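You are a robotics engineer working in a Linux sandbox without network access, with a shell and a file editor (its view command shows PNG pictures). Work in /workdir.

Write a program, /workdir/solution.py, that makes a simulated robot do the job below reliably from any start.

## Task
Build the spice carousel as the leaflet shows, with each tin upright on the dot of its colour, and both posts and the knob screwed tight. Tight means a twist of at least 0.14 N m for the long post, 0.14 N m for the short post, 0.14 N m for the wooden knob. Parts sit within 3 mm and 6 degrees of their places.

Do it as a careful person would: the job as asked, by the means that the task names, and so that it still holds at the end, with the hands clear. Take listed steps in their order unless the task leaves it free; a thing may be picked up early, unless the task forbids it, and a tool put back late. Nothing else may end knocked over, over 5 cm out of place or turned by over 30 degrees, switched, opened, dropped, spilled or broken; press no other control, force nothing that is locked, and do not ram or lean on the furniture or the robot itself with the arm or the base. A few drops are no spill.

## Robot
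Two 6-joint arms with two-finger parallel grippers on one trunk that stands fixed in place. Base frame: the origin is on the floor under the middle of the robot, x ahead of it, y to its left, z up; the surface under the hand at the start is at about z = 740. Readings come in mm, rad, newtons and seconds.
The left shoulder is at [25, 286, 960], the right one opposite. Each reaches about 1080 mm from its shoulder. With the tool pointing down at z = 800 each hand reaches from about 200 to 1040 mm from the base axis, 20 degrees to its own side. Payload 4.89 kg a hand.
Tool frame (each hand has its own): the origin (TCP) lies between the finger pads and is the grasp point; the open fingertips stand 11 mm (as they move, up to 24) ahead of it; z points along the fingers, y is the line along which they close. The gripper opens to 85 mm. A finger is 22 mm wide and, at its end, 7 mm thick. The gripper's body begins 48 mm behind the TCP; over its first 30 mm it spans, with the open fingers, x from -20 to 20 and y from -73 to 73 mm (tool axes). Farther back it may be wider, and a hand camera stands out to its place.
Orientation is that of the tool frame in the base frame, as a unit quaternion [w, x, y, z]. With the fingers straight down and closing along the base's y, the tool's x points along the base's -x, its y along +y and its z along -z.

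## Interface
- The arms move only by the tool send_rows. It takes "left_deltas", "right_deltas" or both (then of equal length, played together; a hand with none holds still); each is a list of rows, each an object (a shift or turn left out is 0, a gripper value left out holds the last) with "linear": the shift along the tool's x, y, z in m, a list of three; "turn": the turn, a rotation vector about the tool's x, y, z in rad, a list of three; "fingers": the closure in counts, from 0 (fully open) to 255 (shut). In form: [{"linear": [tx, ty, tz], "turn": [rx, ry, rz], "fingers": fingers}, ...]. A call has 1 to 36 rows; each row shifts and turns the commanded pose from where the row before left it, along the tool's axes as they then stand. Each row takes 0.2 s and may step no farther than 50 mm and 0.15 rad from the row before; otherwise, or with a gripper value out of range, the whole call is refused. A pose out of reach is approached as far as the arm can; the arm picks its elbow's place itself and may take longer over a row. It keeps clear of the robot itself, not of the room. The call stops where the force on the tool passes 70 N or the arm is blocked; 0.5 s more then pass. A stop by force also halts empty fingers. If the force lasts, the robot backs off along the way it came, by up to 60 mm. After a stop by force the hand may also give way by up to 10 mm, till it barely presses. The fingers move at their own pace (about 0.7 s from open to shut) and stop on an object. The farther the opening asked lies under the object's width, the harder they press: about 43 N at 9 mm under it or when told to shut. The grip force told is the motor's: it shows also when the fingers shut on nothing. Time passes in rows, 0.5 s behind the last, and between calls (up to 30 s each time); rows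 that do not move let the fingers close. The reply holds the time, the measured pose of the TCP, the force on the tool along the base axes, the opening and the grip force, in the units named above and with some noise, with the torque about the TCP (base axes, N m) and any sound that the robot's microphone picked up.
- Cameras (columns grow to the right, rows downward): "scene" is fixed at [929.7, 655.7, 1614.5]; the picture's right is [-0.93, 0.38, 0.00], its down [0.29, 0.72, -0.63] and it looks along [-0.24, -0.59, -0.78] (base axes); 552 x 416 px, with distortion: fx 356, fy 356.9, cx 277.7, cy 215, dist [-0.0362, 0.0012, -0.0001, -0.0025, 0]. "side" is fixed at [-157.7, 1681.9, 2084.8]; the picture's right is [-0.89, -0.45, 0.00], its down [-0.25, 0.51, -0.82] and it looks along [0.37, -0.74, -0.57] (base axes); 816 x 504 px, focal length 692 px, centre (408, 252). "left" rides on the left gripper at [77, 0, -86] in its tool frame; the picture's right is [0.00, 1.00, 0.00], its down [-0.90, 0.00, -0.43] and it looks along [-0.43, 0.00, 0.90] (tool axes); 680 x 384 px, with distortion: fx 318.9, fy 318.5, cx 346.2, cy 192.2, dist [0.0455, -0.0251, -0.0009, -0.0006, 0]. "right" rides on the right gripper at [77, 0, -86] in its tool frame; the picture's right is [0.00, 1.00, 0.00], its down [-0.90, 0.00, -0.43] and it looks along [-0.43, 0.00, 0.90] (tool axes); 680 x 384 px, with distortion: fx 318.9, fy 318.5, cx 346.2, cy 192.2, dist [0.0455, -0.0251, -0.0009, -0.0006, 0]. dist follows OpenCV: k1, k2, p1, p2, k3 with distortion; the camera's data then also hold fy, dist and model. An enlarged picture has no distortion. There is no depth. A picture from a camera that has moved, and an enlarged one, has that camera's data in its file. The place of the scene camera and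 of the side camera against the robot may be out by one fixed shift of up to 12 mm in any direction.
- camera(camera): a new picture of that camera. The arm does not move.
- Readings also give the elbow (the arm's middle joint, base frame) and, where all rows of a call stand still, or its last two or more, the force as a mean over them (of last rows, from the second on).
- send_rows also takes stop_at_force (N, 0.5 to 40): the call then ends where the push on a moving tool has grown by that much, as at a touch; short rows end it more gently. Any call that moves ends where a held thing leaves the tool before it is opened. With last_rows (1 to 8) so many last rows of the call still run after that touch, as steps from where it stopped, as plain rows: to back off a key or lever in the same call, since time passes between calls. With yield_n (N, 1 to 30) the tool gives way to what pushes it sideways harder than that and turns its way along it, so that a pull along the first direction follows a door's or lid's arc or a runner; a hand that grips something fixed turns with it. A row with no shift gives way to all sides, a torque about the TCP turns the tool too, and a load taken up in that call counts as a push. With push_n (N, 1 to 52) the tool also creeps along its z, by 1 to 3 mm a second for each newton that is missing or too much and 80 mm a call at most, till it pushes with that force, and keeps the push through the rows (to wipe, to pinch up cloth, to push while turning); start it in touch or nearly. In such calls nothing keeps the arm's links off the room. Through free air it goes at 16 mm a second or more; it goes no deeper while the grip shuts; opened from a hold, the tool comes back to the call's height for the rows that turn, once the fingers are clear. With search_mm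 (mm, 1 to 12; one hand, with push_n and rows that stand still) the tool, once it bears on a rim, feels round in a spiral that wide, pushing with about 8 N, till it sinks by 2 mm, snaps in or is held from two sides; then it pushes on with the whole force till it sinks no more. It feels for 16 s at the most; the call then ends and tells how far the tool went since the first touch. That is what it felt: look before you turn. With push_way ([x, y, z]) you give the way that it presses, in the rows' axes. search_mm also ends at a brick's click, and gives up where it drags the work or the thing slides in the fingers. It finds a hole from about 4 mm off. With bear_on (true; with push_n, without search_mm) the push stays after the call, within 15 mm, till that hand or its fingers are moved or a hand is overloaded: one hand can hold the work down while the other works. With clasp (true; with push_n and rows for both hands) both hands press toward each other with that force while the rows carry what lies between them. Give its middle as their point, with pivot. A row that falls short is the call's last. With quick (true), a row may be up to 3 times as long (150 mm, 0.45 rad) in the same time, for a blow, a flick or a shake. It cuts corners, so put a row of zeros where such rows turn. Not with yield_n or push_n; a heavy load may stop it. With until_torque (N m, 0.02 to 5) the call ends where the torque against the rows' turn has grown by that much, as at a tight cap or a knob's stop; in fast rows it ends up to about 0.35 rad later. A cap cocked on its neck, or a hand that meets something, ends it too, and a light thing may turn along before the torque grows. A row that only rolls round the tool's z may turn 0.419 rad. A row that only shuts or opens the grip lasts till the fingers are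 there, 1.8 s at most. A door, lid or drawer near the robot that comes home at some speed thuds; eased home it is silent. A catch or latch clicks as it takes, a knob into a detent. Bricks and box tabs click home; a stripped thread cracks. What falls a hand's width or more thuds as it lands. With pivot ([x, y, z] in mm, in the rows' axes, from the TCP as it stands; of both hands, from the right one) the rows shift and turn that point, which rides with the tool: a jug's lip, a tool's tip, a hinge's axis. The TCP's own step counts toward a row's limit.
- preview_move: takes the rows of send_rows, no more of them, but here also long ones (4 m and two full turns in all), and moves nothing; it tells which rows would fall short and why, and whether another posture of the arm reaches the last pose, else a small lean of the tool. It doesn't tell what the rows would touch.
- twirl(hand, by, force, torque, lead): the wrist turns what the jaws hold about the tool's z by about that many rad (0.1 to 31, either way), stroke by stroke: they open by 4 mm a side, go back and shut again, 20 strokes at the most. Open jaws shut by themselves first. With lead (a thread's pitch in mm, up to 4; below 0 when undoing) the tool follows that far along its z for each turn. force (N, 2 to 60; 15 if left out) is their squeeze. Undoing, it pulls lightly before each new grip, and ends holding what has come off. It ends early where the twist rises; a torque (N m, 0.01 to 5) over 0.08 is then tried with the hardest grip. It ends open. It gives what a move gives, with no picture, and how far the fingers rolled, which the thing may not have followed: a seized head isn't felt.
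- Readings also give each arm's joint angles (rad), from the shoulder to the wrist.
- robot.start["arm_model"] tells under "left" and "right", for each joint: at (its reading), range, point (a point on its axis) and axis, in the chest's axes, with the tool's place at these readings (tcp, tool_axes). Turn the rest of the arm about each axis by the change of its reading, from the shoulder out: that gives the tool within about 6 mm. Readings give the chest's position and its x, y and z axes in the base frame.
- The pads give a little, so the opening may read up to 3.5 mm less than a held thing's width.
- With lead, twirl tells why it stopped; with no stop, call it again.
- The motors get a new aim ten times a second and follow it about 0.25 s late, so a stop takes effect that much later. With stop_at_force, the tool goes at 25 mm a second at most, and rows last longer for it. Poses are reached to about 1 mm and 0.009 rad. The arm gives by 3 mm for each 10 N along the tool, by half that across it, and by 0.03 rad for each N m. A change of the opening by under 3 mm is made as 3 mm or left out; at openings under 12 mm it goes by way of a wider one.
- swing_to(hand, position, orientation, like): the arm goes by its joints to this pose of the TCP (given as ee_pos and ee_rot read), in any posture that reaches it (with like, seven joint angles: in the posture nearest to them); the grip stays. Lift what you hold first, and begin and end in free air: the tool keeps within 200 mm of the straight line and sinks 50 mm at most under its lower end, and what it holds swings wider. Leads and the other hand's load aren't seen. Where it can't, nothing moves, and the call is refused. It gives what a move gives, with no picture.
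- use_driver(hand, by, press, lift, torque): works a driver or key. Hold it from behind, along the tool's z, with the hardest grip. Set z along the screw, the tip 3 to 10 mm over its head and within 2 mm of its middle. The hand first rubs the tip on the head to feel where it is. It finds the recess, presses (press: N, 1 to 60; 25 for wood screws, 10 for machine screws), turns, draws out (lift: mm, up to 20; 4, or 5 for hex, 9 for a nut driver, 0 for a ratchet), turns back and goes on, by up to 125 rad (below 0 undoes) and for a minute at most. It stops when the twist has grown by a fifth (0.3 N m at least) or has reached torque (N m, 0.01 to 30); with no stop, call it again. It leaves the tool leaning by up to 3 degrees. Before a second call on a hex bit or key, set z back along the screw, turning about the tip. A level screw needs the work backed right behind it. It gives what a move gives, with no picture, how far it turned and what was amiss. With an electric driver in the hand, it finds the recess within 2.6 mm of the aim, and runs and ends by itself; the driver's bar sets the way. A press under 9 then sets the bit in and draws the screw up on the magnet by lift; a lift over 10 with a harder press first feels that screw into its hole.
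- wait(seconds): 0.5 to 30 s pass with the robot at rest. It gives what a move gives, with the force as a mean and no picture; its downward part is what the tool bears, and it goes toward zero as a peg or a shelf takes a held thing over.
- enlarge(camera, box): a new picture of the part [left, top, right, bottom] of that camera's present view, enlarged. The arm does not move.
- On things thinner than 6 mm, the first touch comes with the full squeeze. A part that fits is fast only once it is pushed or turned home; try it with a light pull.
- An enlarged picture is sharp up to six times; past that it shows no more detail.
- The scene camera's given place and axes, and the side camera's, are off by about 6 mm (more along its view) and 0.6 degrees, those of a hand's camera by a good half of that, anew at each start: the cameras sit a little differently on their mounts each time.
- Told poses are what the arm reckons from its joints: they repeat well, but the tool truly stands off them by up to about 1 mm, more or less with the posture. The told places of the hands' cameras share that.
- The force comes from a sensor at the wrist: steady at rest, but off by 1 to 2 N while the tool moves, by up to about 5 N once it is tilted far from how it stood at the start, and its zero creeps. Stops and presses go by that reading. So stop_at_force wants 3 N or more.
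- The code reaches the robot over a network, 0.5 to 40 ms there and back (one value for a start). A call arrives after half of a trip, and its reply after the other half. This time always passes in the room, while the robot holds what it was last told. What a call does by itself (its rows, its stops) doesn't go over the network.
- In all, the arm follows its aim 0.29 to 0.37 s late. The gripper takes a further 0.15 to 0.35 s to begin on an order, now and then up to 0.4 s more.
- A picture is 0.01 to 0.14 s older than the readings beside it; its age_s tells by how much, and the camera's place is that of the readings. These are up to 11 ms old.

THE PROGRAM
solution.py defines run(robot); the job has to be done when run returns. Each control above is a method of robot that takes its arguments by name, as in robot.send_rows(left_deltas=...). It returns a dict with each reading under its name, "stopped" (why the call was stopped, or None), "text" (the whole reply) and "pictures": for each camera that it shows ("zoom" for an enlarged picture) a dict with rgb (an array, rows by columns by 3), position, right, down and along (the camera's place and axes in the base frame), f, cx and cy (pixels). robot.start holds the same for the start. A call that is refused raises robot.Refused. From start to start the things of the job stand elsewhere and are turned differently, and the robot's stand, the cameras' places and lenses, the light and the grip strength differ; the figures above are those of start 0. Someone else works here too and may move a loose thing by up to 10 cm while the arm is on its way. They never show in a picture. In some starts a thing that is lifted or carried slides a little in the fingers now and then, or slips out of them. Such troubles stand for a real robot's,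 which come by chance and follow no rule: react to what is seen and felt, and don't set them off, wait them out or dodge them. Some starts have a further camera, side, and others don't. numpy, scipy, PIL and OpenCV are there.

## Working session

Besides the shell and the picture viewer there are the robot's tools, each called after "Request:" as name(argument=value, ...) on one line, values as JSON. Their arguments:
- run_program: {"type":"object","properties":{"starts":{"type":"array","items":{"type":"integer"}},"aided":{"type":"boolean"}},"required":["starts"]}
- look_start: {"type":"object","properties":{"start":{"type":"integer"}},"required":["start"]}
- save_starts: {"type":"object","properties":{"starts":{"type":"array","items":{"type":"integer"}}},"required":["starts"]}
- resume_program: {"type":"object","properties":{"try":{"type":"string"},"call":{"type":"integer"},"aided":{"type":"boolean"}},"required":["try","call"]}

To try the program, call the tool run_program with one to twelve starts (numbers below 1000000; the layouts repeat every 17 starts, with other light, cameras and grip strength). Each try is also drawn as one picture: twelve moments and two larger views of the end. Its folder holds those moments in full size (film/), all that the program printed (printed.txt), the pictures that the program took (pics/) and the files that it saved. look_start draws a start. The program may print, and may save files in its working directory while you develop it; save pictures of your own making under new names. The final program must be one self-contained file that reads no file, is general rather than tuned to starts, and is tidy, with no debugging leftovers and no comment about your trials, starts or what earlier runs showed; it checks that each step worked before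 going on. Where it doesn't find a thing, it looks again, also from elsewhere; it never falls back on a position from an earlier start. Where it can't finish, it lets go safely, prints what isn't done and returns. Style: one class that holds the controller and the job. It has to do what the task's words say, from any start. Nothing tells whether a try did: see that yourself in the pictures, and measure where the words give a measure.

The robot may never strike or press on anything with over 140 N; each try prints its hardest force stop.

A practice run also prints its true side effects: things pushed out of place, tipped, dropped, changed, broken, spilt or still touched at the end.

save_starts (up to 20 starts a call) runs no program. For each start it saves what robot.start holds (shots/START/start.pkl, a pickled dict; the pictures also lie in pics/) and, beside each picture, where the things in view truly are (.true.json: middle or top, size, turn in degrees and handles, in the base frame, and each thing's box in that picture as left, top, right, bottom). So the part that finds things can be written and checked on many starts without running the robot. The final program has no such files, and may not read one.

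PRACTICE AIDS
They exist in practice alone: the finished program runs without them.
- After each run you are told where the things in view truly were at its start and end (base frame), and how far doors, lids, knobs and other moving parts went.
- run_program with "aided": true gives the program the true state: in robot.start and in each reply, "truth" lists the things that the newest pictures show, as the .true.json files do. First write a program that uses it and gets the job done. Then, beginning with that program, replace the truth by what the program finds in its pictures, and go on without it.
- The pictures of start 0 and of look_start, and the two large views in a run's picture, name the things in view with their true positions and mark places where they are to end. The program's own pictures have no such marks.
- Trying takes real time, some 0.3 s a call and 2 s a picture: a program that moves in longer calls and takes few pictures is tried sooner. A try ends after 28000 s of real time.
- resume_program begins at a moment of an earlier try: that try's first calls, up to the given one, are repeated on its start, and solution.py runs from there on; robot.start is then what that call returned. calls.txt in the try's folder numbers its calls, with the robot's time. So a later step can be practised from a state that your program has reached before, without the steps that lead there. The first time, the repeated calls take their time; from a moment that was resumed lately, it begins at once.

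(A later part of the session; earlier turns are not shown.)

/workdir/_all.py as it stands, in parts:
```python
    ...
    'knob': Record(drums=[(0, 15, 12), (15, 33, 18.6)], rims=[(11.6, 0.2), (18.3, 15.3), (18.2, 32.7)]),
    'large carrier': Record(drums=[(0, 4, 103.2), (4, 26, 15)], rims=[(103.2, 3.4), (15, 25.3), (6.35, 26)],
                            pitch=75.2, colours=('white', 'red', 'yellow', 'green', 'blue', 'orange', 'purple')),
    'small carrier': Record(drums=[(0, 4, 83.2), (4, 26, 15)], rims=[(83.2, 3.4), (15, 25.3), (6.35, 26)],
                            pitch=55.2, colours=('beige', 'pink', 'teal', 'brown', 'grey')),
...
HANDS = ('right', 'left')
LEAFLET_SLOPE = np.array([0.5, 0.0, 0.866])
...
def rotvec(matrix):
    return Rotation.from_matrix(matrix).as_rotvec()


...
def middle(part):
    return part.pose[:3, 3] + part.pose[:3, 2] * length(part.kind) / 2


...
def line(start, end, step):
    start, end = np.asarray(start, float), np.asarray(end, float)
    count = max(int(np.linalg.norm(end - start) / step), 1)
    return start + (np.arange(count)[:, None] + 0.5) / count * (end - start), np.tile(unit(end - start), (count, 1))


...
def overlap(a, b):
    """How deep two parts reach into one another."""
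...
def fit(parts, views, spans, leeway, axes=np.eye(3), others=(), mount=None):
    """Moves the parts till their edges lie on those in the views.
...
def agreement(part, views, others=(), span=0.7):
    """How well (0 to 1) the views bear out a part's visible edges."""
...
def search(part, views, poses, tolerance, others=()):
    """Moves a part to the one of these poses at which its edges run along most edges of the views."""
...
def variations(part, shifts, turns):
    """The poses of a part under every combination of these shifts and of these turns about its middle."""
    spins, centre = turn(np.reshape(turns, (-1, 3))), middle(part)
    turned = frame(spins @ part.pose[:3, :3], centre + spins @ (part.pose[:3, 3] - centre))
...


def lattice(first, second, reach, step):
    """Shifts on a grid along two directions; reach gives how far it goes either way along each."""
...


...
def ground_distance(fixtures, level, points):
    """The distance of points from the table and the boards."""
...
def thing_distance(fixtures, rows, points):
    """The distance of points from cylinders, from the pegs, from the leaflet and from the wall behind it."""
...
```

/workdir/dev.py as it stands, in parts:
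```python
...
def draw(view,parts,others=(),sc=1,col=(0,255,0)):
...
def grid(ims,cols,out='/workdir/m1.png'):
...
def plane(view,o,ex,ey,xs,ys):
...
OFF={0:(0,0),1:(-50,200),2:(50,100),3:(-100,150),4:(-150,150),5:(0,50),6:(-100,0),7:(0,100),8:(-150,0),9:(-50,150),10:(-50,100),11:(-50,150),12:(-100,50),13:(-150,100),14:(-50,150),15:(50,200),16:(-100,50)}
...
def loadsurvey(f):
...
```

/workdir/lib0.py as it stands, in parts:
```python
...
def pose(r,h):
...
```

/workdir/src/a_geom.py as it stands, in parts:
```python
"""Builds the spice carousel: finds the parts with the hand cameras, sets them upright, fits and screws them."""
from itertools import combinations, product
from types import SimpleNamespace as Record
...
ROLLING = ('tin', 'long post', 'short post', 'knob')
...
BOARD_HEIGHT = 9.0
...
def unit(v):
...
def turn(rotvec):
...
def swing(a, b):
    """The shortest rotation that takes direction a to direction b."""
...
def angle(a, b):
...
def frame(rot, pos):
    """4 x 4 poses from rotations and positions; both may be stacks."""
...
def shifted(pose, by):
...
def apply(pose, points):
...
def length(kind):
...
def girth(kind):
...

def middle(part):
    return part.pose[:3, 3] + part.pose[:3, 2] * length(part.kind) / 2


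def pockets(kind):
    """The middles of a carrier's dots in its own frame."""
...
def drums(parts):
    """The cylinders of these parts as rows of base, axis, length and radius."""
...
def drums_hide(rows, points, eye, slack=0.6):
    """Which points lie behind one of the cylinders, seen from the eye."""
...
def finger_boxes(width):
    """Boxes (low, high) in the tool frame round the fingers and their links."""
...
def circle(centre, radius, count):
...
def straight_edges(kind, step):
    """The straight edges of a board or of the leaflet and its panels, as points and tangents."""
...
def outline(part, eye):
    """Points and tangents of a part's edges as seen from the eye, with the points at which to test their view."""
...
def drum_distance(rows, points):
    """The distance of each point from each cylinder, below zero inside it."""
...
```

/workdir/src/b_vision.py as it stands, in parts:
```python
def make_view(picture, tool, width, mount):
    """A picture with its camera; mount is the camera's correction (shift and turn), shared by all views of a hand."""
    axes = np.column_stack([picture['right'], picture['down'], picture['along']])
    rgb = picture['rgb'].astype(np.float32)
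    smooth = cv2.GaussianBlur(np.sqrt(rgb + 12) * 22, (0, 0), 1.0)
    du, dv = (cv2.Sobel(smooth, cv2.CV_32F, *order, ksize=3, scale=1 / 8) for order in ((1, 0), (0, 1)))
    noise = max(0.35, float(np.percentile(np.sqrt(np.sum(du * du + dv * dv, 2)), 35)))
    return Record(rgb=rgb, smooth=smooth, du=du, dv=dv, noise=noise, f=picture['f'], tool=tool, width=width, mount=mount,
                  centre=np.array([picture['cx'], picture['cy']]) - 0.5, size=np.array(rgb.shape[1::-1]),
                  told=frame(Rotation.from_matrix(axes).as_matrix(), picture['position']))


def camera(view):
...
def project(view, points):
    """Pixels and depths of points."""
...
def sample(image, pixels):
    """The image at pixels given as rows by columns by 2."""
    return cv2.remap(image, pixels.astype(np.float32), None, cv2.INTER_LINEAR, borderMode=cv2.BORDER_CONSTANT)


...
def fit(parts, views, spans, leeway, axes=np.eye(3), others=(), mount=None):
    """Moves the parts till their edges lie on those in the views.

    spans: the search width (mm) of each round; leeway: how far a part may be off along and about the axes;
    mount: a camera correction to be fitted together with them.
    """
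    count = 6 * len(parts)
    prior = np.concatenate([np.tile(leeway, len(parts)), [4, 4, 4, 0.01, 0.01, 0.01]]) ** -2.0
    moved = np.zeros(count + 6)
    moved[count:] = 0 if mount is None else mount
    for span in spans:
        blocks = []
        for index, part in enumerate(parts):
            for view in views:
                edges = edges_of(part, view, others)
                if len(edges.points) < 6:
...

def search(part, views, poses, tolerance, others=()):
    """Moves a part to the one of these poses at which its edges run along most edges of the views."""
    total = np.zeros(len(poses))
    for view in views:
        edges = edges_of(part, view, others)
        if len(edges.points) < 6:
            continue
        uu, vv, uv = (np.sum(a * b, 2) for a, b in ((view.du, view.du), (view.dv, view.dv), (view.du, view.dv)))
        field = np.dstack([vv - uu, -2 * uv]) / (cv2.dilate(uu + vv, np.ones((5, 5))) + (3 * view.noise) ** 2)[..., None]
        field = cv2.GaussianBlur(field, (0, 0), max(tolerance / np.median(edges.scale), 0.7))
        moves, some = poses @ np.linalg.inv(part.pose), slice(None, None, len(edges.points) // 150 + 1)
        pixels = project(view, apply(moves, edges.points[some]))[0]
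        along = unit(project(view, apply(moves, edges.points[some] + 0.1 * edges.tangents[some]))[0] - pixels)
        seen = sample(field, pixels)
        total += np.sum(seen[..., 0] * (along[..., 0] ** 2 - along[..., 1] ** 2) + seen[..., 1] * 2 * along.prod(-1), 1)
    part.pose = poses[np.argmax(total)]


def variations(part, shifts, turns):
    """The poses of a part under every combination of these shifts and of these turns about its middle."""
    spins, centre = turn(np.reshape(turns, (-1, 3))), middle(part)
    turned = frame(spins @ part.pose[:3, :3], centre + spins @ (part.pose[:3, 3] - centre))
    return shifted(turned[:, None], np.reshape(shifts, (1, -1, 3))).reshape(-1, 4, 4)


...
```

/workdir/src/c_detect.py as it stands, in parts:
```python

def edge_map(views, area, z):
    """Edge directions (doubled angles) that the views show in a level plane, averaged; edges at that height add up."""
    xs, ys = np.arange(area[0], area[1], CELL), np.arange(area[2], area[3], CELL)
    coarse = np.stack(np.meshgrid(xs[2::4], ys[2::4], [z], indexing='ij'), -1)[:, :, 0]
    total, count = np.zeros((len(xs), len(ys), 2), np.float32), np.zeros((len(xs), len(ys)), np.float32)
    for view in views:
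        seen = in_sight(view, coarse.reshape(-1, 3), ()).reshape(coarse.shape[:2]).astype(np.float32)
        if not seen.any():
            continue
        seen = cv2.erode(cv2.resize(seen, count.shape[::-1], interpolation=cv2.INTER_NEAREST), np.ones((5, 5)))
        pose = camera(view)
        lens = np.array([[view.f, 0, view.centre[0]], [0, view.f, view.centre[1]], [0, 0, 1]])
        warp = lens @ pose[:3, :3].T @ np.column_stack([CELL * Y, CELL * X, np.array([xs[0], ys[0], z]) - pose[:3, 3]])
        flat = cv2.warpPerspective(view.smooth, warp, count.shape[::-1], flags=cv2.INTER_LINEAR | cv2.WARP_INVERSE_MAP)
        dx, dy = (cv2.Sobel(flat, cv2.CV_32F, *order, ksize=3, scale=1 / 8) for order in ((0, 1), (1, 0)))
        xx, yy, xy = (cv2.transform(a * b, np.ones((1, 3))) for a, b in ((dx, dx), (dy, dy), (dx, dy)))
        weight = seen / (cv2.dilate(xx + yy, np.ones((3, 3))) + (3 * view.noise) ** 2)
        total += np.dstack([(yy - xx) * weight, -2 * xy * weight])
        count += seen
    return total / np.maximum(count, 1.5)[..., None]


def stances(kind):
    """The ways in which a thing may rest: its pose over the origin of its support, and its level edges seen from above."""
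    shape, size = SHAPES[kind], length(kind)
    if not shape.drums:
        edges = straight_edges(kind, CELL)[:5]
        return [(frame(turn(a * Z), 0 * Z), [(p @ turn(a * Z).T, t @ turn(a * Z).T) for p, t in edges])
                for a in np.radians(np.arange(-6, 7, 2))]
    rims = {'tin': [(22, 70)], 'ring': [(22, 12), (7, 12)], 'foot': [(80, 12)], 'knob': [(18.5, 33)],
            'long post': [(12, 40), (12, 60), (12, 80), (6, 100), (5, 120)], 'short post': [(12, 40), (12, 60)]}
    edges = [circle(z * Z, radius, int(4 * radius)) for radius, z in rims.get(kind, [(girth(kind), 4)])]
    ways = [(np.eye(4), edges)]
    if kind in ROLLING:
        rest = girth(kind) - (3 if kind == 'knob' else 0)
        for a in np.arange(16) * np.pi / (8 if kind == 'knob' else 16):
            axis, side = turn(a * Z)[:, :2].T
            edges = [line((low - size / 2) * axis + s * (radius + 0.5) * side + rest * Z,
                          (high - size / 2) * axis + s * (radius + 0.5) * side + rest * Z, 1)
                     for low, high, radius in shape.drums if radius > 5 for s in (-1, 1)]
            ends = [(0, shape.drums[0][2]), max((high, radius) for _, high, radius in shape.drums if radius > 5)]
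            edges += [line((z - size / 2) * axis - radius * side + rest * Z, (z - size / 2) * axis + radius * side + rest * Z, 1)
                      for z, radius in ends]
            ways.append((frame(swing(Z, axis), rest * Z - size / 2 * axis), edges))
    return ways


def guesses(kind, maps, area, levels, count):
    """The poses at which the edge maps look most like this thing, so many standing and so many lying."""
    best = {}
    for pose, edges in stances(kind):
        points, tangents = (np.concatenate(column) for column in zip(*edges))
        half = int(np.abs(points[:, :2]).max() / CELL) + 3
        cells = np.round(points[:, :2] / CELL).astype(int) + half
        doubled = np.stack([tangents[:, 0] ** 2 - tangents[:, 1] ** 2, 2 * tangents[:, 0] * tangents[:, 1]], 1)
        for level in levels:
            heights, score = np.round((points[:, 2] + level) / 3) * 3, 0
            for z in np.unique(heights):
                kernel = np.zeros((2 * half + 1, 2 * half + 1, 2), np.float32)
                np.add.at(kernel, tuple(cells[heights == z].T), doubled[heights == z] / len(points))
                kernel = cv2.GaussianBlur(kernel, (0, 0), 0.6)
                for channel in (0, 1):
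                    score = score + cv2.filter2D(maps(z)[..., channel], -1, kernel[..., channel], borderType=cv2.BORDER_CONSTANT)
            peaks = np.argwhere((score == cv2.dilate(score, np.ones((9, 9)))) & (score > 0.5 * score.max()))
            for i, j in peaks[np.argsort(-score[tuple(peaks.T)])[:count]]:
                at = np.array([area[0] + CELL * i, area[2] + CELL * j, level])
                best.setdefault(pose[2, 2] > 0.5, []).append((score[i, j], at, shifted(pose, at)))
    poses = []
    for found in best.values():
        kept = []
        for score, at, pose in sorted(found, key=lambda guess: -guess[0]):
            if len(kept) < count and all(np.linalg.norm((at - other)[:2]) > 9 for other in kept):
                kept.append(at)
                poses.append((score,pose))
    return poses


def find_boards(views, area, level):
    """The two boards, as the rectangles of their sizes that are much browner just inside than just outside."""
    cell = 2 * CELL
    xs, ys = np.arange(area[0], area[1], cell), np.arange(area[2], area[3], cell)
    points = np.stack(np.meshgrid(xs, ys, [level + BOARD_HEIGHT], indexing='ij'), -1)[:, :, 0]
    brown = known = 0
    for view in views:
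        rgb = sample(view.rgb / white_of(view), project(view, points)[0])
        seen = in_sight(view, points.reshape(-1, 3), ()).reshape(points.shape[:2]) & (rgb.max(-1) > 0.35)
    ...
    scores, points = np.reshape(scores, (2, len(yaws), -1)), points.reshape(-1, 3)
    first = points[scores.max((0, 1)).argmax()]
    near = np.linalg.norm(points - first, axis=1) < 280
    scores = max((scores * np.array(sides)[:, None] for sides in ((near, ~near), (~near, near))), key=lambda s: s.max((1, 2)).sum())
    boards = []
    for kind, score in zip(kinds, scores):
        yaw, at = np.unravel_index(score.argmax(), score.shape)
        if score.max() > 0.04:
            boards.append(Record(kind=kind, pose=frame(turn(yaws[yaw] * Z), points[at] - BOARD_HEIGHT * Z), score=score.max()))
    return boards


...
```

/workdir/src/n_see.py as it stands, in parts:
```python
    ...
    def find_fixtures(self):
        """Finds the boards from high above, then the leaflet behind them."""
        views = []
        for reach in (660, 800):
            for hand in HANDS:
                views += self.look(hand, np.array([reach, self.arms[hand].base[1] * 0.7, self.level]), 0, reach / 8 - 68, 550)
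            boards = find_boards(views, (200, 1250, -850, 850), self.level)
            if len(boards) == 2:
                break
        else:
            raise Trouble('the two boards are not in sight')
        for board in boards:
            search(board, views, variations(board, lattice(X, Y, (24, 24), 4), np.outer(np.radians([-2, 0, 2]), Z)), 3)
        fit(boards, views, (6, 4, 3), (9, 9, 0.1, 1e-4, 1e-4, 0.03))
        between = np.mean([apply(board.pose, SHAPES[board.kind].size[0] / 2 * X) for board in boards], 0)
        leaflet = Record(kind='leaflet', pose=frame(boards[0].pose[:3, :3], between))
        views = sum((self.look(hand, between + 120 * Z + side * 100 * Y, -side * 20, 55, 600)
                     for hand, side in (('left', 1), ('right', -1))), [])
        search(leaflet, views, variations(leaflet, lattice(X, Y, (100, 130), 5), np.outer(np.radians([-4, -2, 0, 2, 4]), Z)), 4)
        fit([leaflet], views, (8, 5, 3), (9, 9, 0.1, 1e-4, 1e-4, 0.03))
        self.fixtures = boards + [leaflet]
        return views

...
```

View /workdir/m1.png

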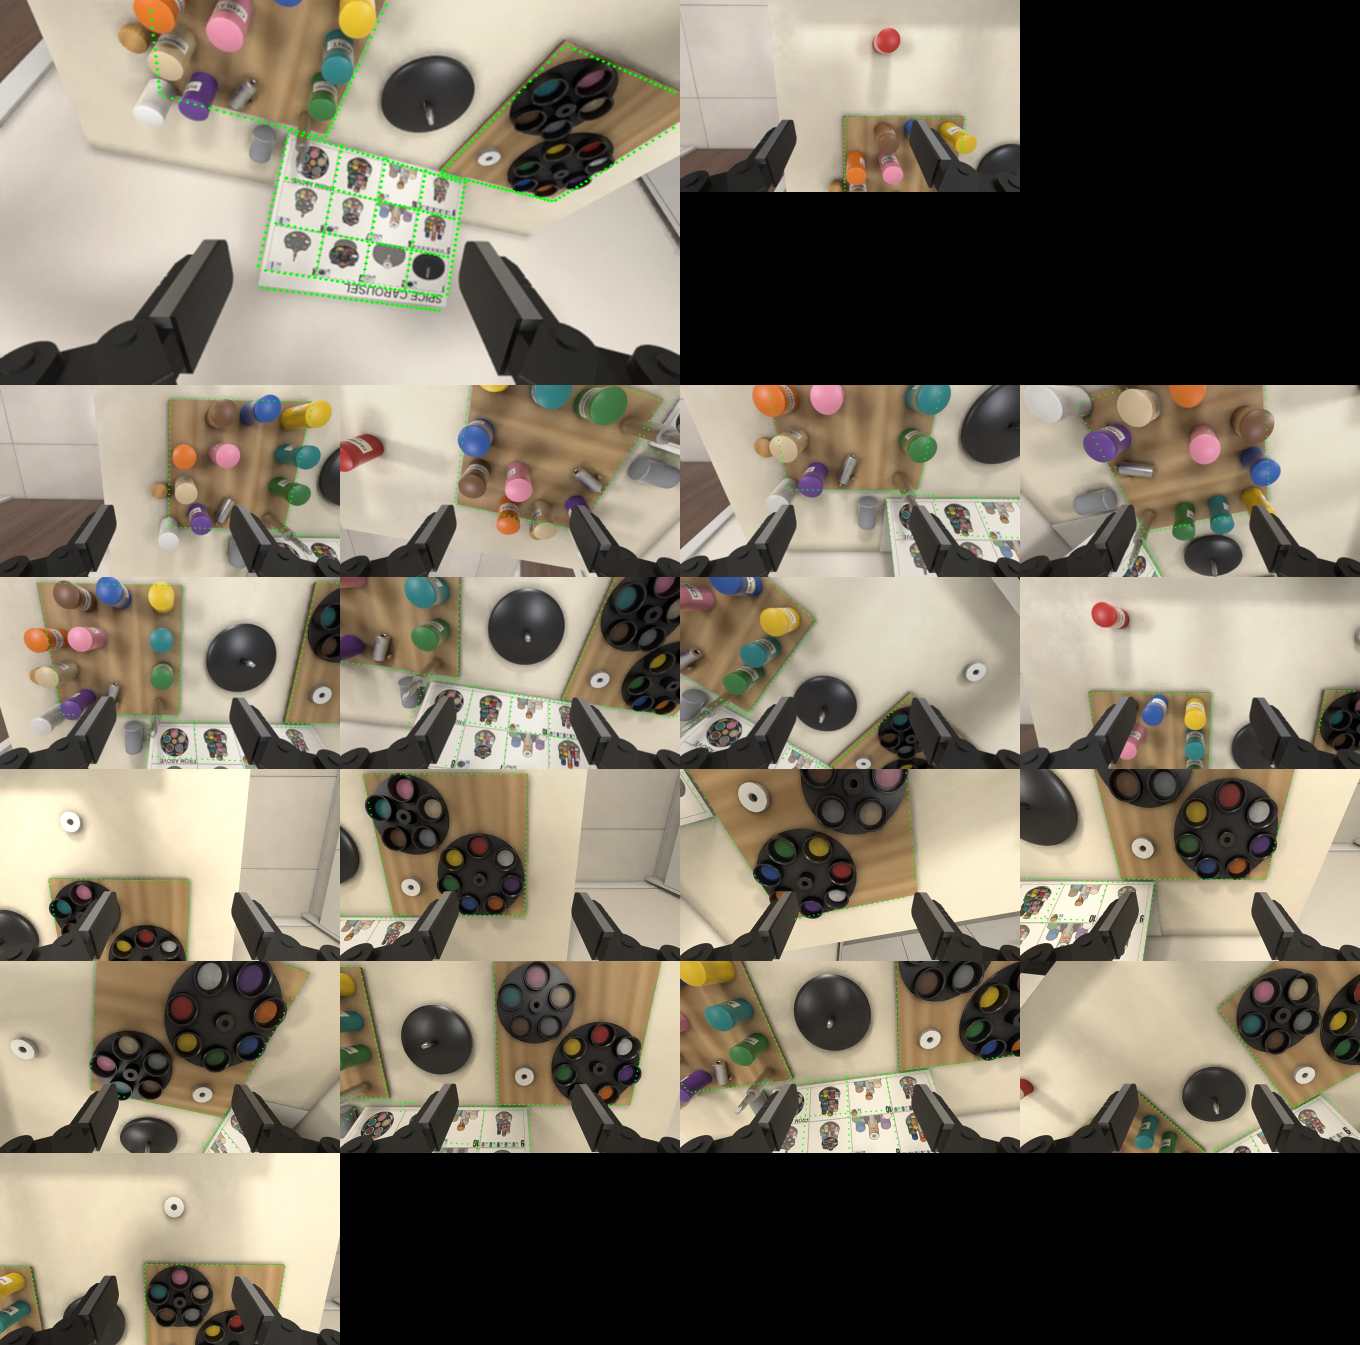

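```bash
cd /workdir; sed -i 's/poses.append((score,pose))/poses.append(pose)/; s/, score=score.max()))/))/' src/c_detect.py
sed -i 's/side \* 100 \* Y, -side \* 20, 55, 600)/side * 100 * Y, -side * 25, 48, 500)/' src/n_see.py
cat > t4.py <<'E'
from dev import *
import sys,time,offs,functools
f=sys.argv[1]; s=int(f.split('start')[1].split('/')[0])%17
S=loadsurvey(f+'/survey.pkl'); t=time.time()
boards=S.fixtures[:2]
for h in HANDS:
    vs=[v for v in S.views if v.mount is S.mounts[h]]
    fit(boards,vs,(8,6,4,3,2,2),(9,9,.1,1e-4,1e-4,.03),mount=S.mounts[h]); print(h,S.mounts[h]*[1,1,1,57,57,57],[b.pose[:2,3]-OFF[s] for b in boards])
lf=S.fixtures[2]
search(lf,S.views+S.leaf,variations(lf,lattice(X,Y,(30,30),3),np.outer(np.radians(np.arange(-5,6)),Z)),3)
fit([lf],S.views+S.leaf,(4,3,2),(9,9,.1,1e-4,1e-4,.03)); print(lf.pose[:2,3]-OFF[s],np.degrees(rotvec(lf.pose[:3,:3])),time.time()-t)
c=np.array([b.pose[:2,3] for b in boards]); area=(c[:,0].min()-420,c[:,0].max()+330,c[:,1].min()-340,c[:,1].max()+340)
maps=functools.lru_cache(None)(lambda z:edge_map(S.views,area,z))
known=[]
for kind,n,m in (('large carrier',1,3),('small carrier',1,4),('foot',1,4),('tin',12,20),('ring',2,6),('long post',1,6),('knob',1,10),('short post',1,10)):
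    t=time.time(); cs=[Record(kind=kind,pose=p,rank=i) for i,p in enumerate(guesses(kind,maps,area,(740,749),m))]; t1=time.time()-t
    cs=[c for c in cs if all(overlap(c,k)<6 for k in known)]
    for c in cs:
        if 'carrier' in kind: search(c,S.views,variations(c,[0,0,0],np.outer(np.arange(0,1.26,.04),Z)),2.5)
        fit([c],S.views,(4,3,2,1.5),(5,5,4,.1,.1,.1),others=known); c.score=agreement(c,S.views,known,1.2)
    cs.sort(key=lambda c:-c.score); out=[]
    for c in cs:
        if len(out)<n+2 and all(overlap(c,k)<4 for k in known+out): out.append(c)
    known+=out[:n]
    print(kind,'%.1f %.1f'%(t1,time.time()-t),[(c.rank,round(c.score,2),middle(c).round().astype(int).tolist(),round(c.pose[2,2],2).item()) for c in out])
ims=[draw(S.views[i],known,known) for i in (1,3,5,12)]
grid(ims,2)
E
python t4.py runs/009_start4;python t4.py runs/009_start2
```

```text
right [-1.32  3.57  0.09 -0.18  0.13 -0.45] [array([776.09, 314.95]), array([ 772.11, -278.88])]
left [-1.14 -0.1   1.01 -0.03 -0.06 -0.36] [array([776.28, 316.67]), array([ 772.53, -277.35])]
[949.32  13.46] [ 0.   -0.   -1.79] 0.7689731121063232
large carrier 0.4 1.3 [(0, 0.84, [685, 530, 762], 1.0), (1, 0.25, [530, 393, 762], 1.0), (2, 0.09, [635, 182, 751], 1.0)]
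small carrier 0.0 0.7 [(1, 0.82, [548, 384, 762], 1.0), (0, 0.18, [630, 161, 754], 1.0)]
foot 0.2 0.3 [(0, 0.66, [627, 161, 773], 1.0)]
tin 1.1 3.1 [(7, 0.76, [507, -19, 784], 1.0), (1, 0.74, [302, -190, 776], 1.0), (5, 0.73, [725, -207, 783], 1.0), (4, 0.73, [581, -19, 783], 1.0), (0, 0.72, [582, -167, 784], 1.0), (2, 0.71, [500, -107, 784], 1.0), (3, 0.71, [585, -247, 784], 1.0), (6, 0.69, [655, -18, 783], 1.0), (8, 0.63, [655, -241, 784], 1.0), (10, 0.61, [508, -180, 784], 1.0), (9, 0.56, [764, -275, 784], 1.0), (23, 0.34, [606, 778, 754], 0.02), (12, 0.22, [841, -93, 768], 0.08), (29, 0.2, [755, 364, 765], -0.05)]
ring 0.0 0.3 [(0, 0.78, [329, 369, 746], 1.0), (1, 0.76, [709, 362, 754], 1.0), (3, 0.0, [609, 533, 746], 1.0)]
long post 2.3 3.0 [(10, 0.27, [782, 191, 751], -0.06), (6, 0.23, [527, 626, 751], -0.0), (8, 0.19, [529, 506, 750], -0.04)]
knob 1.3 1.8 [(5, 0.64, [668, -298, 755], 1.0), (7, 0.22, [857, -97, 756], 0.99), (12, 0.18, [475, 507, 756], -0.19)]
short post 0.5 1.7 [(13, 0.37, [709, -139, 761], -0.01), (10, 0.22, [497, 626, 753], 0.06), (12, 0.22, [509, -252, 748], 0.12)]
right [ 3.92 -2.6   9.26 -0.31  0.04  0.21] [array([757.89, 328.65]), array([ 772.63, -279.77])]
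left [-1.52 -2.62 -2.3  -0.58 -0.05 -0.23] [array([761.29, 330.42]), array([ 773.09, -277.67])]
[948.01   8.17] [-0.    0.    1.23] 0.8526287078857422
large carrier 0.4 1.3 [(0, 0.77, [965, 472, 762], 1.0), (1, 0.22, [716, 357, 762], 1.0), (2, 0.09, [732, 123, 751], 1.0)]
small carrier 0.0 0.7 [(1, 0.77, [734, 347, 762], 1.0), (0, 0.18, [757, 119, 753], 1.0)]
foot 0.2 0.4 [(0, 0.69, [756, 120, 773], 1.0), (3, 0.18, [1060, 244, 783], 1.0)]
tin 1.1 3.3 [(5, 0.8, [550, -283, 775], 1.0), (10, 0.77, [692, -270, 784], 1.0), (0, 0.76, [708, -69, 784], 1.0), (6, 0.73, [589, -135, 775], 1.0), (1, 0.7, [782, -217, 784], 1.0), (4, 0.69, [782, -69, 784], 1.0), (2, 0.69, [856, -143, 784], 1.0), (7, 0.67, [856, -69, 783], 1.0), (8, 0.65, [782, -143, 784], 1.0), (3, 0.64, [856, -217, 784], 1.0), (9, 0.62, [875, -300, 784], 1.0), (11, 0.56, [751, -397, 764], -0.1), (14, 0.29, [989, -182, 763], -0.06), (28, 0.26, [744, -339, 771], 0.06)]
ring 0.0 0.4 [(1, 0.78, [633, 537, 751], 0.97), (0, 0.73, [875, 283, 754], 1.0), (5, 0.54, [716, 297, 746], 1.0), (2, 0.0, [713, 398, 746], 1.0)]
long post 2.3 3.1 [(11, 0.27, [980, 142, 754], 0.01), (5, 0.22, [1145, 45, 808], 1.0), (7, 0.21, [710, 588, 752], 0.02)]
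knob 1.3 2.2 [(0, 0.61, [950, -343, 756], 1.0), (10, 0.25, [757, -345, 761], 0.02), (14, 0.13, [953, -278, 757], -0.09)]
short post 0.6 2.0 [(10, 0.57, [1051, -182, 752], -0.01), (4, 0.3, [1022, -20, 774], 0.99), (13, 0.26, [959, -189, 747], 0.02)]
```

```bash
cd /workdir; cp src/c_detect.py c_detect_old.txt; python - <<'E'
s=open('src/b_vision.py').read()
a=s.index('def search'); b=s.index('def variations')
new='''def uncovered(view, things):
    """A mask of the pixels that show neither the fingers, nor these parts, nor the leaflet, nor a board's edge."""
    hulls = [apply(view.tool, list(product(*zip(low, high)))) for low, high in finger_boxes(view.width)]
    for row in drums(things):
        rim = circle(0, row[7] + 2.5, 20)[0] @ swing(Z, row[3:6]).T + row[:3]
        hulls.append(np.vstack([rim - 2 * row[3:6], rim + (row[6] + 2) * row[3:6]]))
    for thing in things:
        edges = [apply(thing.pose, points) for points, _ in straight_edges(thing.kind, 6)]
        hulls += [np.vstack(edges)] if thing.kind == 'leaflet' else [
            np.vstack([edge + shift for shift in (3 * X, -3 * X, 3 * Y, -3 * Y, -BOARD_HEIGHT * Z)]) for edge in edges]
    mask = np.ones(view.rgb.shape[:2], np.float32)
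    for hull in hulls:
        pixels, depth = project(view, hull)
        if np.any(depth > 10):
            cv2.fillConvexPoly(mask, cv2.convexHull(np.round(pixels[depth > 10]).astype(np.int32)), 0)
    return mask


@lru_cache(None)
def sketch(kind, polar):
    """A few points and tangents of a thing's edges in its own frame, as seen from so far off its axis toward its x."""
    part = Record(kind=kind, pose=np.eye(4))
    eye = middle(part) + 350 * np.array([np.sin(polar), 0, np.cos(polar)])
    points, tangents, probes = outline(part, eye)
    seen = np.flatnonzero(~drums_hide(drums([part]), probes, eye))
    some = seen[np.linspace(0, len(seen) - 1, 30 if is_round(kind) else 90).astype(int)]
    return points[some].astype(np.float32), tangents[some].astype(np.float32)


def likeness(kind, views, poses, tolerance, others=()):
    """For each pose of a thing: how much its edges run along edges of the views that the other things do not explain."""
    total, count = np.zeros(len(poses)), np.full(len(poses), 0.7)
    for view in views:
        local = np.linalg.inv(camera(view)) @ poses
        centres = apply(local, length(kind) / 2 * Z)
        inside = np.all(np.abs(view.centre + view.f * centres[:, :2] / np.maximum(centres[:, 2:], 1) - view.size / 2)
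                        < view.size / 2 + (10 if is_round(kind) else 200), axis=1)
        if not inside.any():
            continue
        free, blur = uncovered(view, others), max(tolerance * view.f / np.median(centres[inside, 2]), 0.7)
        field = np.dstack([cv2.GaussianBlur(view.grain * free[..., None], (0, 0), blur) * np.hypot(blur, 1.2), free])
        polars = np.zeros(len(poses))
        if is_round(kind):
            eyes = -np.einsum('nij,ni->nj', local[:, :3, :3], centres)
            local[:, :3, :3] = local[:, :3, :3] @ turn(np.outer(np.arctan2(eyes[:, 1], eyes[:, 0]), Z))
            polars = np.round(angle(eyes, Z) / 0.25) * 0.25
        for polar in np.unique(polars[inside]):
            group = np.flatnonzero(inside & (polars == polar))
            for some in np.array_split(group, len(group) // 4000 + 1):
                rows = local[some, :3].astype(np.float32)
                (x, y, z), (dx, dy, dz) = (np.swapaxes(rows[:, :, :3], 0, 1) @ part.T for part in sketch(kind, polar))
                z = np.maximum(z + rows[:, 2, 3:], 1)
                u, v = (x + rows[:, 0, 3:]) / z, (y + rows[:, 1, 3:]) / z
                du, dv = dx - u * dz, dy - v * dz
                seen = sample(field, np.dstack([u, v]) * np.float32(view.f) + view.centre.astype(np.float32))
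                total[some] += np.mean((seen[..., 0] * (du * du - dv * dv) + seen[..., 1] * 2 * du * dv) / (du * du + dv * dv + 0.05), 1)
                count[some] += seen[..., 2].mean(1)
    return total / count


def search(part, views, poses, tolerance, others=()):
    """Moves a part to the likeliest of these poses."""
    part.pose = poses[np.argmax(likeness(part.kind, views, poses, tolerance, others))]


'''
s=s[:a]+new+s[b:]
s=s.replace("""    return Record(rgb=rgb, smooth=smooth, du=du, dv=dv, noise=noise,""","""    uu, vv, uv = (np.sum(a * b, 2) for a, b in ((du, du), (dv, dv), (du, dv)))
    grain = np.dstack([vv - uu, -2 * uv]) / (cv2.dilate(uu + vv, np.ones((5, 5))) + (3 * noise) ** 2)[..., None]
    return Record(rgb=rgb, grain=grain, du=du, dv=dv, noise=noise,""")
s=s.replace("cv2.remap(image, pixels.astype(np.float32)","cv2.remap(image, np.asarray(pixels, np.float32)")
open('src/b_vision.py','w').write(s)
s=open('src/a_geom.py').read()
s=s.replace("from itertools","from functools import lru_cache\nfrom itertools")
s=s.replace("def middle(part)",'''def is_round(kind):
    return kind in ROLLING + ('ring', 'foot')


def middle(part)''')
open('src/a_geom.py','w').write(s)
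s=open('src/c_detect.py').read()
a=s.index('def edge_map'); b=s.index('def find_boards')
new='''def stances(kind):
    """The ways in which a part may rest on a level spot: its poses with its middle over the origin."""
    if not is_round(kind):
        return frame(turn(np.outer(np.arange(0, 2 * np.pi / len(pockets(kind)), 0.12), Z)), 0 * Z)
    if kind not in ROLLING:
        return np.eye(4)[None]
    yaws = np.outer(np.arange(0, np.pi if kind == 'tin' else 2 * np.pi, np.pi / (18 if kind == 'long post' else 12)), Z)
    lying = frame(turn(yaws) @ swing(Z, X), girth(kind) * Z - length(kind) / 2 * turn(yaws) @ X)
    return np.concatenate([[np.eye(4)], lying])


def busy_spots(kind, views, spots, known):
    """Those spots round which most views show edges that the known things do not explain."""
    total, count = np.zeros(len(spots)), np.full(len(spots), 0.3)
    for view in views:
        free = uncovered(view, known)
        pixels, depth = project(view, spots + min(girth(kind), length(kind) / 2) * Z)
        size = int(2.6 * girth(kind) * view.f / np.median(depth)) + 3
        edges = cv2.blur((np.linalg.norm(view.grain, axis=2) > 0.5) * free, (size, size)) * size
        seen = sample(np.dstack([np.minimum(edges, 1.5) * free, free]), pixels[:, None])[:, 0]
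        total, count = total + seen[:, 0], count + seen[:, 1]
    return spots[total > 0.9 * count]


def guesses(kind, views, spots, known, count):
    """So many distinct parts of this kind that may rest on the spots, the likeliest first."""
    spots = busy_spots(kind, views, spots, known)
    spots = spots[np.all(drum_distance(drums(known), spots + 4 * Z) > 0.4 * girth(kind), axis=1)]
    poses = shifted(stances(kind)[:, None], spots).reshape(-1, 4, 4)
    scores, centres = likeness(kind, views, poses, 3.5, known), apply(poses, length(kind) / 2 * Z)
    found = []
    while len(found) < count and scores.max(initial=0) > 0:
        best = np.argmax(scores)
        found.append(Record(kind=kind, pose=poses[best], score=scores[best]))
        alike = np.abs(poses[:, :3, 2] @ poses[best, :3, 2]) > 0.7
        scores[alike & (np.linalg.norm(centres - centres[best], axis=1) < 25)] = 0
    return found


def home_in(part, views, others):
    """Takes a rough guess of a part's pose to the pose that fits best; a lying part may rest aslant and either way round."""
    axis = part.pose[:3, 2]
    if axis[2] < 0.8:
        side = unit(np.cross(Z, axis))
        turns = [tilt * side + yaw * Z for tilt in np.arange(-3, 4) * 0.13 for yaw in (-0.1, 0, 0.1)]
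        shifts = lattice(axis, side, (12, 3), 3)[:, None] + np.outer((-4, 0, 4, 8), Z)
        search(part, views, np.concatenate([variations(way, shifts, turns) for way in (part, reversed_part(part))]), 2, others)
    else:
        turns = np.outer((-0.06, -0.03, 0, 0.03, 0.06), Z) if not is_round(part.kind) else lattice(X, Y, (0.25, 0.25), 0.12)
        search(part, views, variations(part, lattice(X, Y, (4, 4), 2), turns), 2, others)
    fit([part], views, (3, 2, 1.5, 1.2), (4, 4, 4, 0.1, 0.1, 0.1), others=others)


def reversed_part(part):
    """The part with its ends swapped."""
    return Record(kind=part.kind, pose=part.pose @ frame(turn(np.pi * X), length(part.kind) * Z))


'''
open('src/c_detect.py','w').write('\n\n'+new+s[b:])
E
cat > t4.py <<'E'
from dev import *
import sys,time,offs,functools
f=sys.argv[1]; s=int(f.split('start')[1].split('/')[0])%17
S=loadsurvey(f+'/survey.pkl'); t=time.time()
boards=S.fixtures[:2]
for h in HANDS:
    vs=[v for v in S.views if v.mount is S.mounts[h]]
    fit(boards,vs,(8,6,4,3,2,2),(9,9,.1,1e-4,1e-4,.03),mount=S.mounts[h]); print(h,S.mounts[h]*[1,1,1,57,57,57],[b.pose[:2,3]-OFF[s] for b in boards])
lf=S.fixtures[2]
search(lf,S.views+S.leaf,variations(lf,lattice(X,Y,(30,30),3),np.outer(np.radians(np.arange(-5,6)),Z)),3)
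fit([lf],S.views+S.leaf,(4,3,2),(9,9,.1,1e-4,1e-4,.03)); print(lf.pose[:2,3]-OFF[s],np.degrees(rotvec(lf.pose[:3,:3])),time.time()-t)
c=np.array([b.pose[:2,3] for b in boards]).mean(0)
spots=np.append(c-[50,0],740)+lattice(X,Y,(380,640),6); spots[:,2]+=9*(ground_distance(boards,740,spots)<0)
spots=spots[thing_distance([lf],drums([]),spots)>0]
known=[]
for kind,n,m in (('large carrier',1,2),('small carrier',1,2),('foot',1,2),('tin',12,18),('ring',2,4),('long post',1,5),('knob',1,5),('short post',1,5)):
    t=time.time(); cs=guesses(kind,S.views,spots,known+S.fixtures,m); t1=time.time()-t
    for i,c in enumerate(cs):
        c.rank=i;c.s0=c.score;home_in(c,S.views,known+S.fixtures); c.score=agreement(c,S.views,known,1.2)
    cs.sort(key=lambda c:-c.score); out=[]
    for c in cs:
        if len(out)<n+2 and all(overlap(c,k)<4 for k in known+out): out.append(c)
    known+=out[:n]
    print(kind,'%.1f %.1f'%(t1,time.time()-t),len(busy_spots(kind,S.views,spots,known[:-n]+S.fixtures)),' '.join('#%d %.2f %.2f %s %.2f|'%(c.rank,c.s0,c.score,middle(c).round().astype(int),c.pose[2,2]) for c in out[max(n-3,0):]))
ims=[draw(S.views[i],known,known) for i in (1,3,5,12)]
grid(ims,2)
E
python t4.py runs/009_start4;python t4.py runs/009_start2
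```

```text
right [-1.32  3.57  0.09 -0.18  0.13 -0.45] [array([776.09, 314.95]), array([ 772.11, -278.88])]
left [-1.14 -0.1   1.01 -0.03 -0.06 -0.36] [array([776.28, 316.67]), array([ 772.53, -277.35])]
[948.64  13.56] [ 0.   -0.   -1.43] 0.49359607696533203
large carrier 6.2 6.6 23932 #0 0.62 0.84 [685 530 762] 1.00| #1 0.31 0.25 [530 393 762] 1.00|
small carrier 7.9 8.3 22800 #0 0.69 0.82 [548 384 762] 1.00| #1 0.30 0.18 [630 161 753] 1.00|
foot 0.5 0.9 22056 #0 0.68 0.66 [627 161 773] 1.00|
tin 2.3 4.8 14148 #9 0.57 0.61 [ 508 -180  784] 1.00| #7 0.58 0.59 [831 -95 761] -0.04| #12 0.45 0.56 [ 764 -275  784] 1.00| #15 0.41 0.22 [335 370 778] 1.00| #14 0.41 0.16 [243 261 756] -0.12|
ring 0.5 1.3 12664 #1 0.66 0.78 [329 369 746] 1.00| #0 0.68 0.76 [709 362 754] 1.00| #2 0.50 0.30 [ 674 -309  746] 0.96| #3 0.46 0.21 [746 -24 753] 0.92|
long post 4.2 5.6 9087 #2 0.50 0.32 [801 132 754] -0.19| #4 0.47 0.14 [262 277 748] 0.17|
knob 3.4 4.3 11738 #0 0.54 0.65 [ 669 -298  755] 1.00| #2 0.35 0.14 [ 311 -147  756] 0.98| #1 0.37 0.12 [916 -87 755] 0.41|
short post 2.7 3.9 8934 #0 0.52 0.31 [ 722 -138  765] 0.13| #3 0.40 0.18 [746 338 756] 0.03| #4 0.39 0.15 [ 638 -136  757] -0.24|
right [ 3.92 -2.6   9.26 -0.31  0.04  0.21] [array([757.89, 328.65]), array([ 772.63, -279.77])]
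left [-1.52 -2.62 -2.3  -0.58 -0.05 -0.23] [array([761.29, 330.42]), array([ 773.09, -277.67])]
[948.27  13.15] [-0.    0.   -1.33] 0.46738457679748535
large carrier 6.1 6.5 23488 #0 0.57 0.76 [965 472 762] 1.00| #1 0.32 0.21 [716 337 763] 1.00|
small carrier 7.2 7.6 21717 #0 0.73 0.77 [734 347 762] 1.00|
foot 0.5 0.9 21235 #0 0.69 0.69 [756 120 773] 1.00| #1 0.31 0.17 [934 -82 783] 0.99|
tin 2.4 4.9 14229 #6 0.56 0.64 [ 856 -217  784] 1.00| #11 0.48 0.62 [ 875 -300  784] 1.00| #4 0.58 0.61 [ 751 -398  762] -0.06| #14 0.36 0.34 [633 538 777] 0.97| #13 0.38 0.27 [908 752 760] -0.39|
ring 0.6 1.4 12659 #0 0.74 0.73 [875 283 754] 1.00| #2 0.63 0.52 [634 537 748] 0.98| #1 0.67 0.19 [ 561 -237  747] 0.93|
long post 4.4 5.8 9332 #4 0.48 0.54 [938 -79 816] 1.00| #3 0.49 0.33 [1000  200  757] 0.19| #0 0.57 0.28 [994 122 760] 0.11|
knob 3.5 4.5 11952 #1 0.51 0.61 [ 950 -343  756] 1.00| #2 0.42 0.18 [ 793 -177  761] 0.96|
short post 2.9 4.2 9099 #4 0.44 0.20 [1037 -104  747] -0.01|
```

```bash
cd /workdir; cat >> t4.py <<'E'
for h in HANDS:
    vs=[v for v in S.views if v.mount is S.mounts[h]]
    fit(known[:15],vs,(2,1.5,1.2,1),(2,2,1,.02,.02,.05),others=known,mount=S.mounts[h]); print(h,S.mounts[h]*[1,1,1,57,57,57])
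ims=[]
for i in (3,6,15):
    v=S.views[i]; im=draw(v,S.fixtures); m=uncovered(v,known[:17]+S.fixtures)
    ims.append(np.hstack([im,((np.linalg.norm(v.grain,axis=2)*255*m).clip(0,255)[...,None]*[1,1,1]+(1-m)[...,None]*[80,0,0]).astype(np.uint8)]))
grid(ims,1)
E
python t4.py runs/009_start2 | tail -2
```

```text
right [ 4.35 -2.69  9.64 -0.39 -0.03  0.26]
left [-1.76 -2.88 -2.43 -0.56 -0.05 -0.21]
```

View /workdir/m1.png

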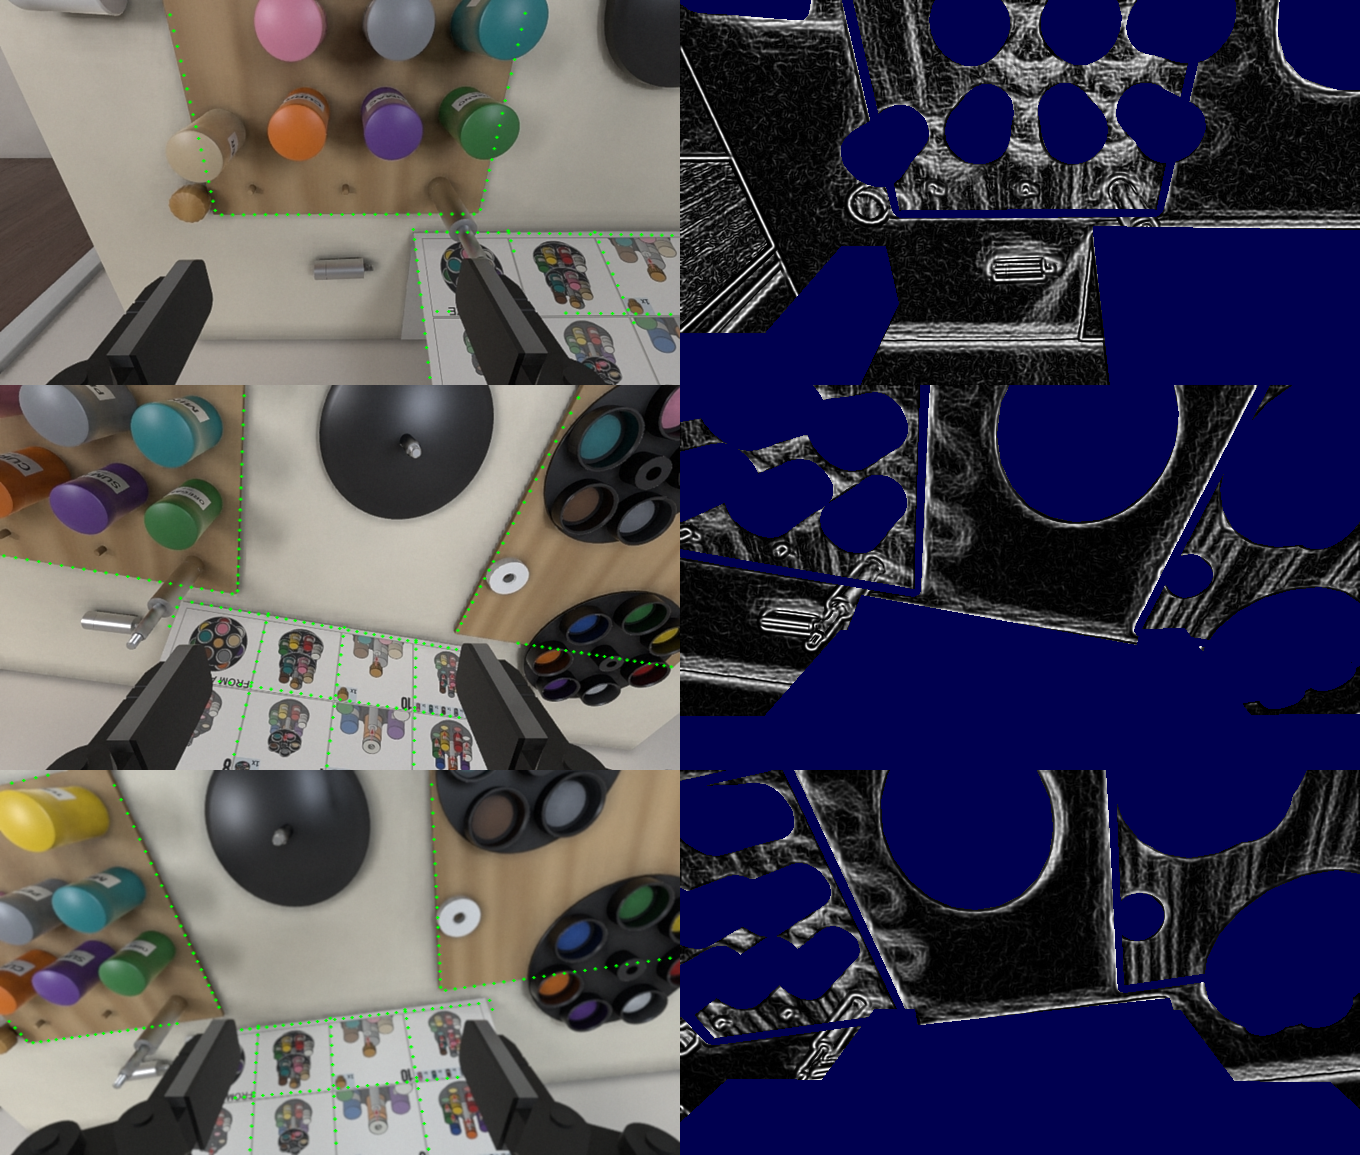

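```bash
cd /workdir; python - <<'E'
s=open('src/b_vision.py').read()
s=s.replace("""    grain = np.dstack([vv - uu, -2 * uv]) / (cv2.dilate(uu + vv, np.ones((5, 5))) + (3 * noise) ** 2)[..., None]
""","""    steep = np.sqrt(uu + vv)
    sharp = np.maximum(steep - np.sqrt(sum(np.sum(cv2.GaussianBlur(d, (0, 0), 3) ** 2, 2) for d in (du, dv))) - noise / 2, 0) ** 2
    sharp /= cv2.dilate(sharp, np.ones((3, 3))) + (noise + 0.6) ** 2
    grain = np.dstack([vv - uu, -2 * uv]) * (sharp / (uu + vv + 1e-6))[..., None]
""")
s=s.replace("[4, 4, 4, 0.01, 0.01, 0.01]","[5, 5, 7, 0.012, 0.012, 0.012]")
open('src/b_vision.py','w').write(s)
E
cat >> t4.py <<'E'
ims2=[]
lf.pose=frame(np.eye(3),[OFF[s][0]+950,OFF[s][1]+10,740])
for v in (S.leaf[-1],S.views[6]):
    im=plane(v,lf.pose[:3,3],Y,LEAFLET_SLOPE,np.arange(-240,240,480/680),np.arange(330,-30,-480/680))
    for y in (-214,-102.5,0,102.5,214): cv2.line(im,(int((y+240)*680/480),0),(int((y+240)*680/480),12),(0,0,255),1)
    for y in (0,9,98,187,276,308): cv2.line(im,(0,int((330-y)*680/480)),(25,int((330-y)*680/480)),(0,0,255),1)
    ims2.append(im)
cv2.imwrite('m1.png',np.vstack([np.hstack(ims2),ims[0]]))
E
python t4.py runs/009_start4 | tail -10;python t4.py runs/009_start2 | tail -10
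```

```text
large carrier 6.3 6.7 21994 #0 0.49 0.84 [685 530 762] 1.00|
small carrier 7.9 8.3 19694 #0 0.49 0.82 [548 384 762] 1.00|
foot 0.5 0.8 18610 #0 0.46 0.66 [627 161 773] 1.00| #1 0.16 0.15 [864 -69 774] 0.98|
tin 1.6 4.2 8128 #6 0.47 0.61 [ 508 -180  784] 1.00| #5 0.48 0.59 [831 -95 761] -0.04| #11 0.37 0.56 [ 764 -275  784] 1.00| #12 0.32 0.31 [329 368 772] 1.00| #16 0.24 0.27 [ 735 -457  774] 1.00|
ring 0.5 1.3 4828 #0 0.58 0.78 [329 368 746] 1.00| #1 0.52 0.76 [709 362 754] 1.00| #2 0.28 0.35 [ 674 -297  746] 0.94| #3 0.16 0.19 [ 705 -131  756] 0.93|
long post 1.5 2.5 2743 #0 0.32 0.46 [738 -29 816] 1.00| #3 0.24 0.32 [704 818 751] 0.28| #2 0.28 0.31 [ 845 -448  803] 1.00|
knob 1.4 2.2 3809 #0 0.39 0.65 [ 669 -298  755] 1.00| #3 0.22 0.36 [ 848 -464  766] -0.00| #4 0.21 0.28 [690 807 761] 0.34|
short post 1.0 2.0 2514 #0 0.34 0.44 [ 720 -144  760] 0.03| #3 0.24 0.33 [ 869 -477  756] 0.00| #2 0.24 0.25 [709 795 751] -0.03|
right [-0.29  1.98  0.55 -0.41 -0.01 -0.36]
left [-1.85  0.2   1.44  0.03  0.01 -0.32]
large carrier 6.4 6.8 22763 #0 0.43 0.76 [965 472 762] 1.00| #1 0.21 0.21 [716 337 763] 1.00|
small carrier 7.7 8.2 20599 #0 0.53 0.77 [734 347 762] 1.00|
foot 0.6 0.9 19278 #0 0.50 0.69 [756 120 773] 1.00| #1 0.20 0.17 [931 -81 784] 1.00|
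tin 1.7 4.2 9293 #2 0.46 0.64 [ 856 -217  784] 1.00| #8 0.41 0.62 [ 875 -300  784] 1.00| #7 0.41 0.61 [ 751 -398  762] -0.06| #12 0.30 0.36 [625 539 777] 0.96| #15 0.26 0.35 [1102 -501  777] 0.94|
ring 0.5 1.2 6101 #0 0.57 0.73 [875 283 754] 1.00| #1 0.50 0.51 [634 537 748] 0.98| #2 0.22 0.27 [ 956 -345  750] 0.90|
long post 1.8 2.9 3555 #0 0.35 0.54 [938 -79 816] 1.00| #3 0.24 0.54 [ 419 -503  753] -0.01| #1 0.28 0.37 [1046 -155  756] 0.11|
knob 1.6 2.5 4915 #0 0.38 0.61 [ 950 -343  756] 1.00| #1 0.25 0.24 [903 751 757] -0.09| #4 0.21 0.22 [873 765 767] 0.29|
short post 1.2 2.1 3234 #0 0.34 0.59 [1051 -183  752] -0.03| #3 0.23 0.48 [ 419 -523  752] -0.16| #2 0.24 0.26 [888 724 775] 0.99|
right [ 4.36 -2.73  9.68 -0.39 -0.03  0.26]
left [-1.77 -2.91 -2.41 -0.56 -0.05 -0.21]
```

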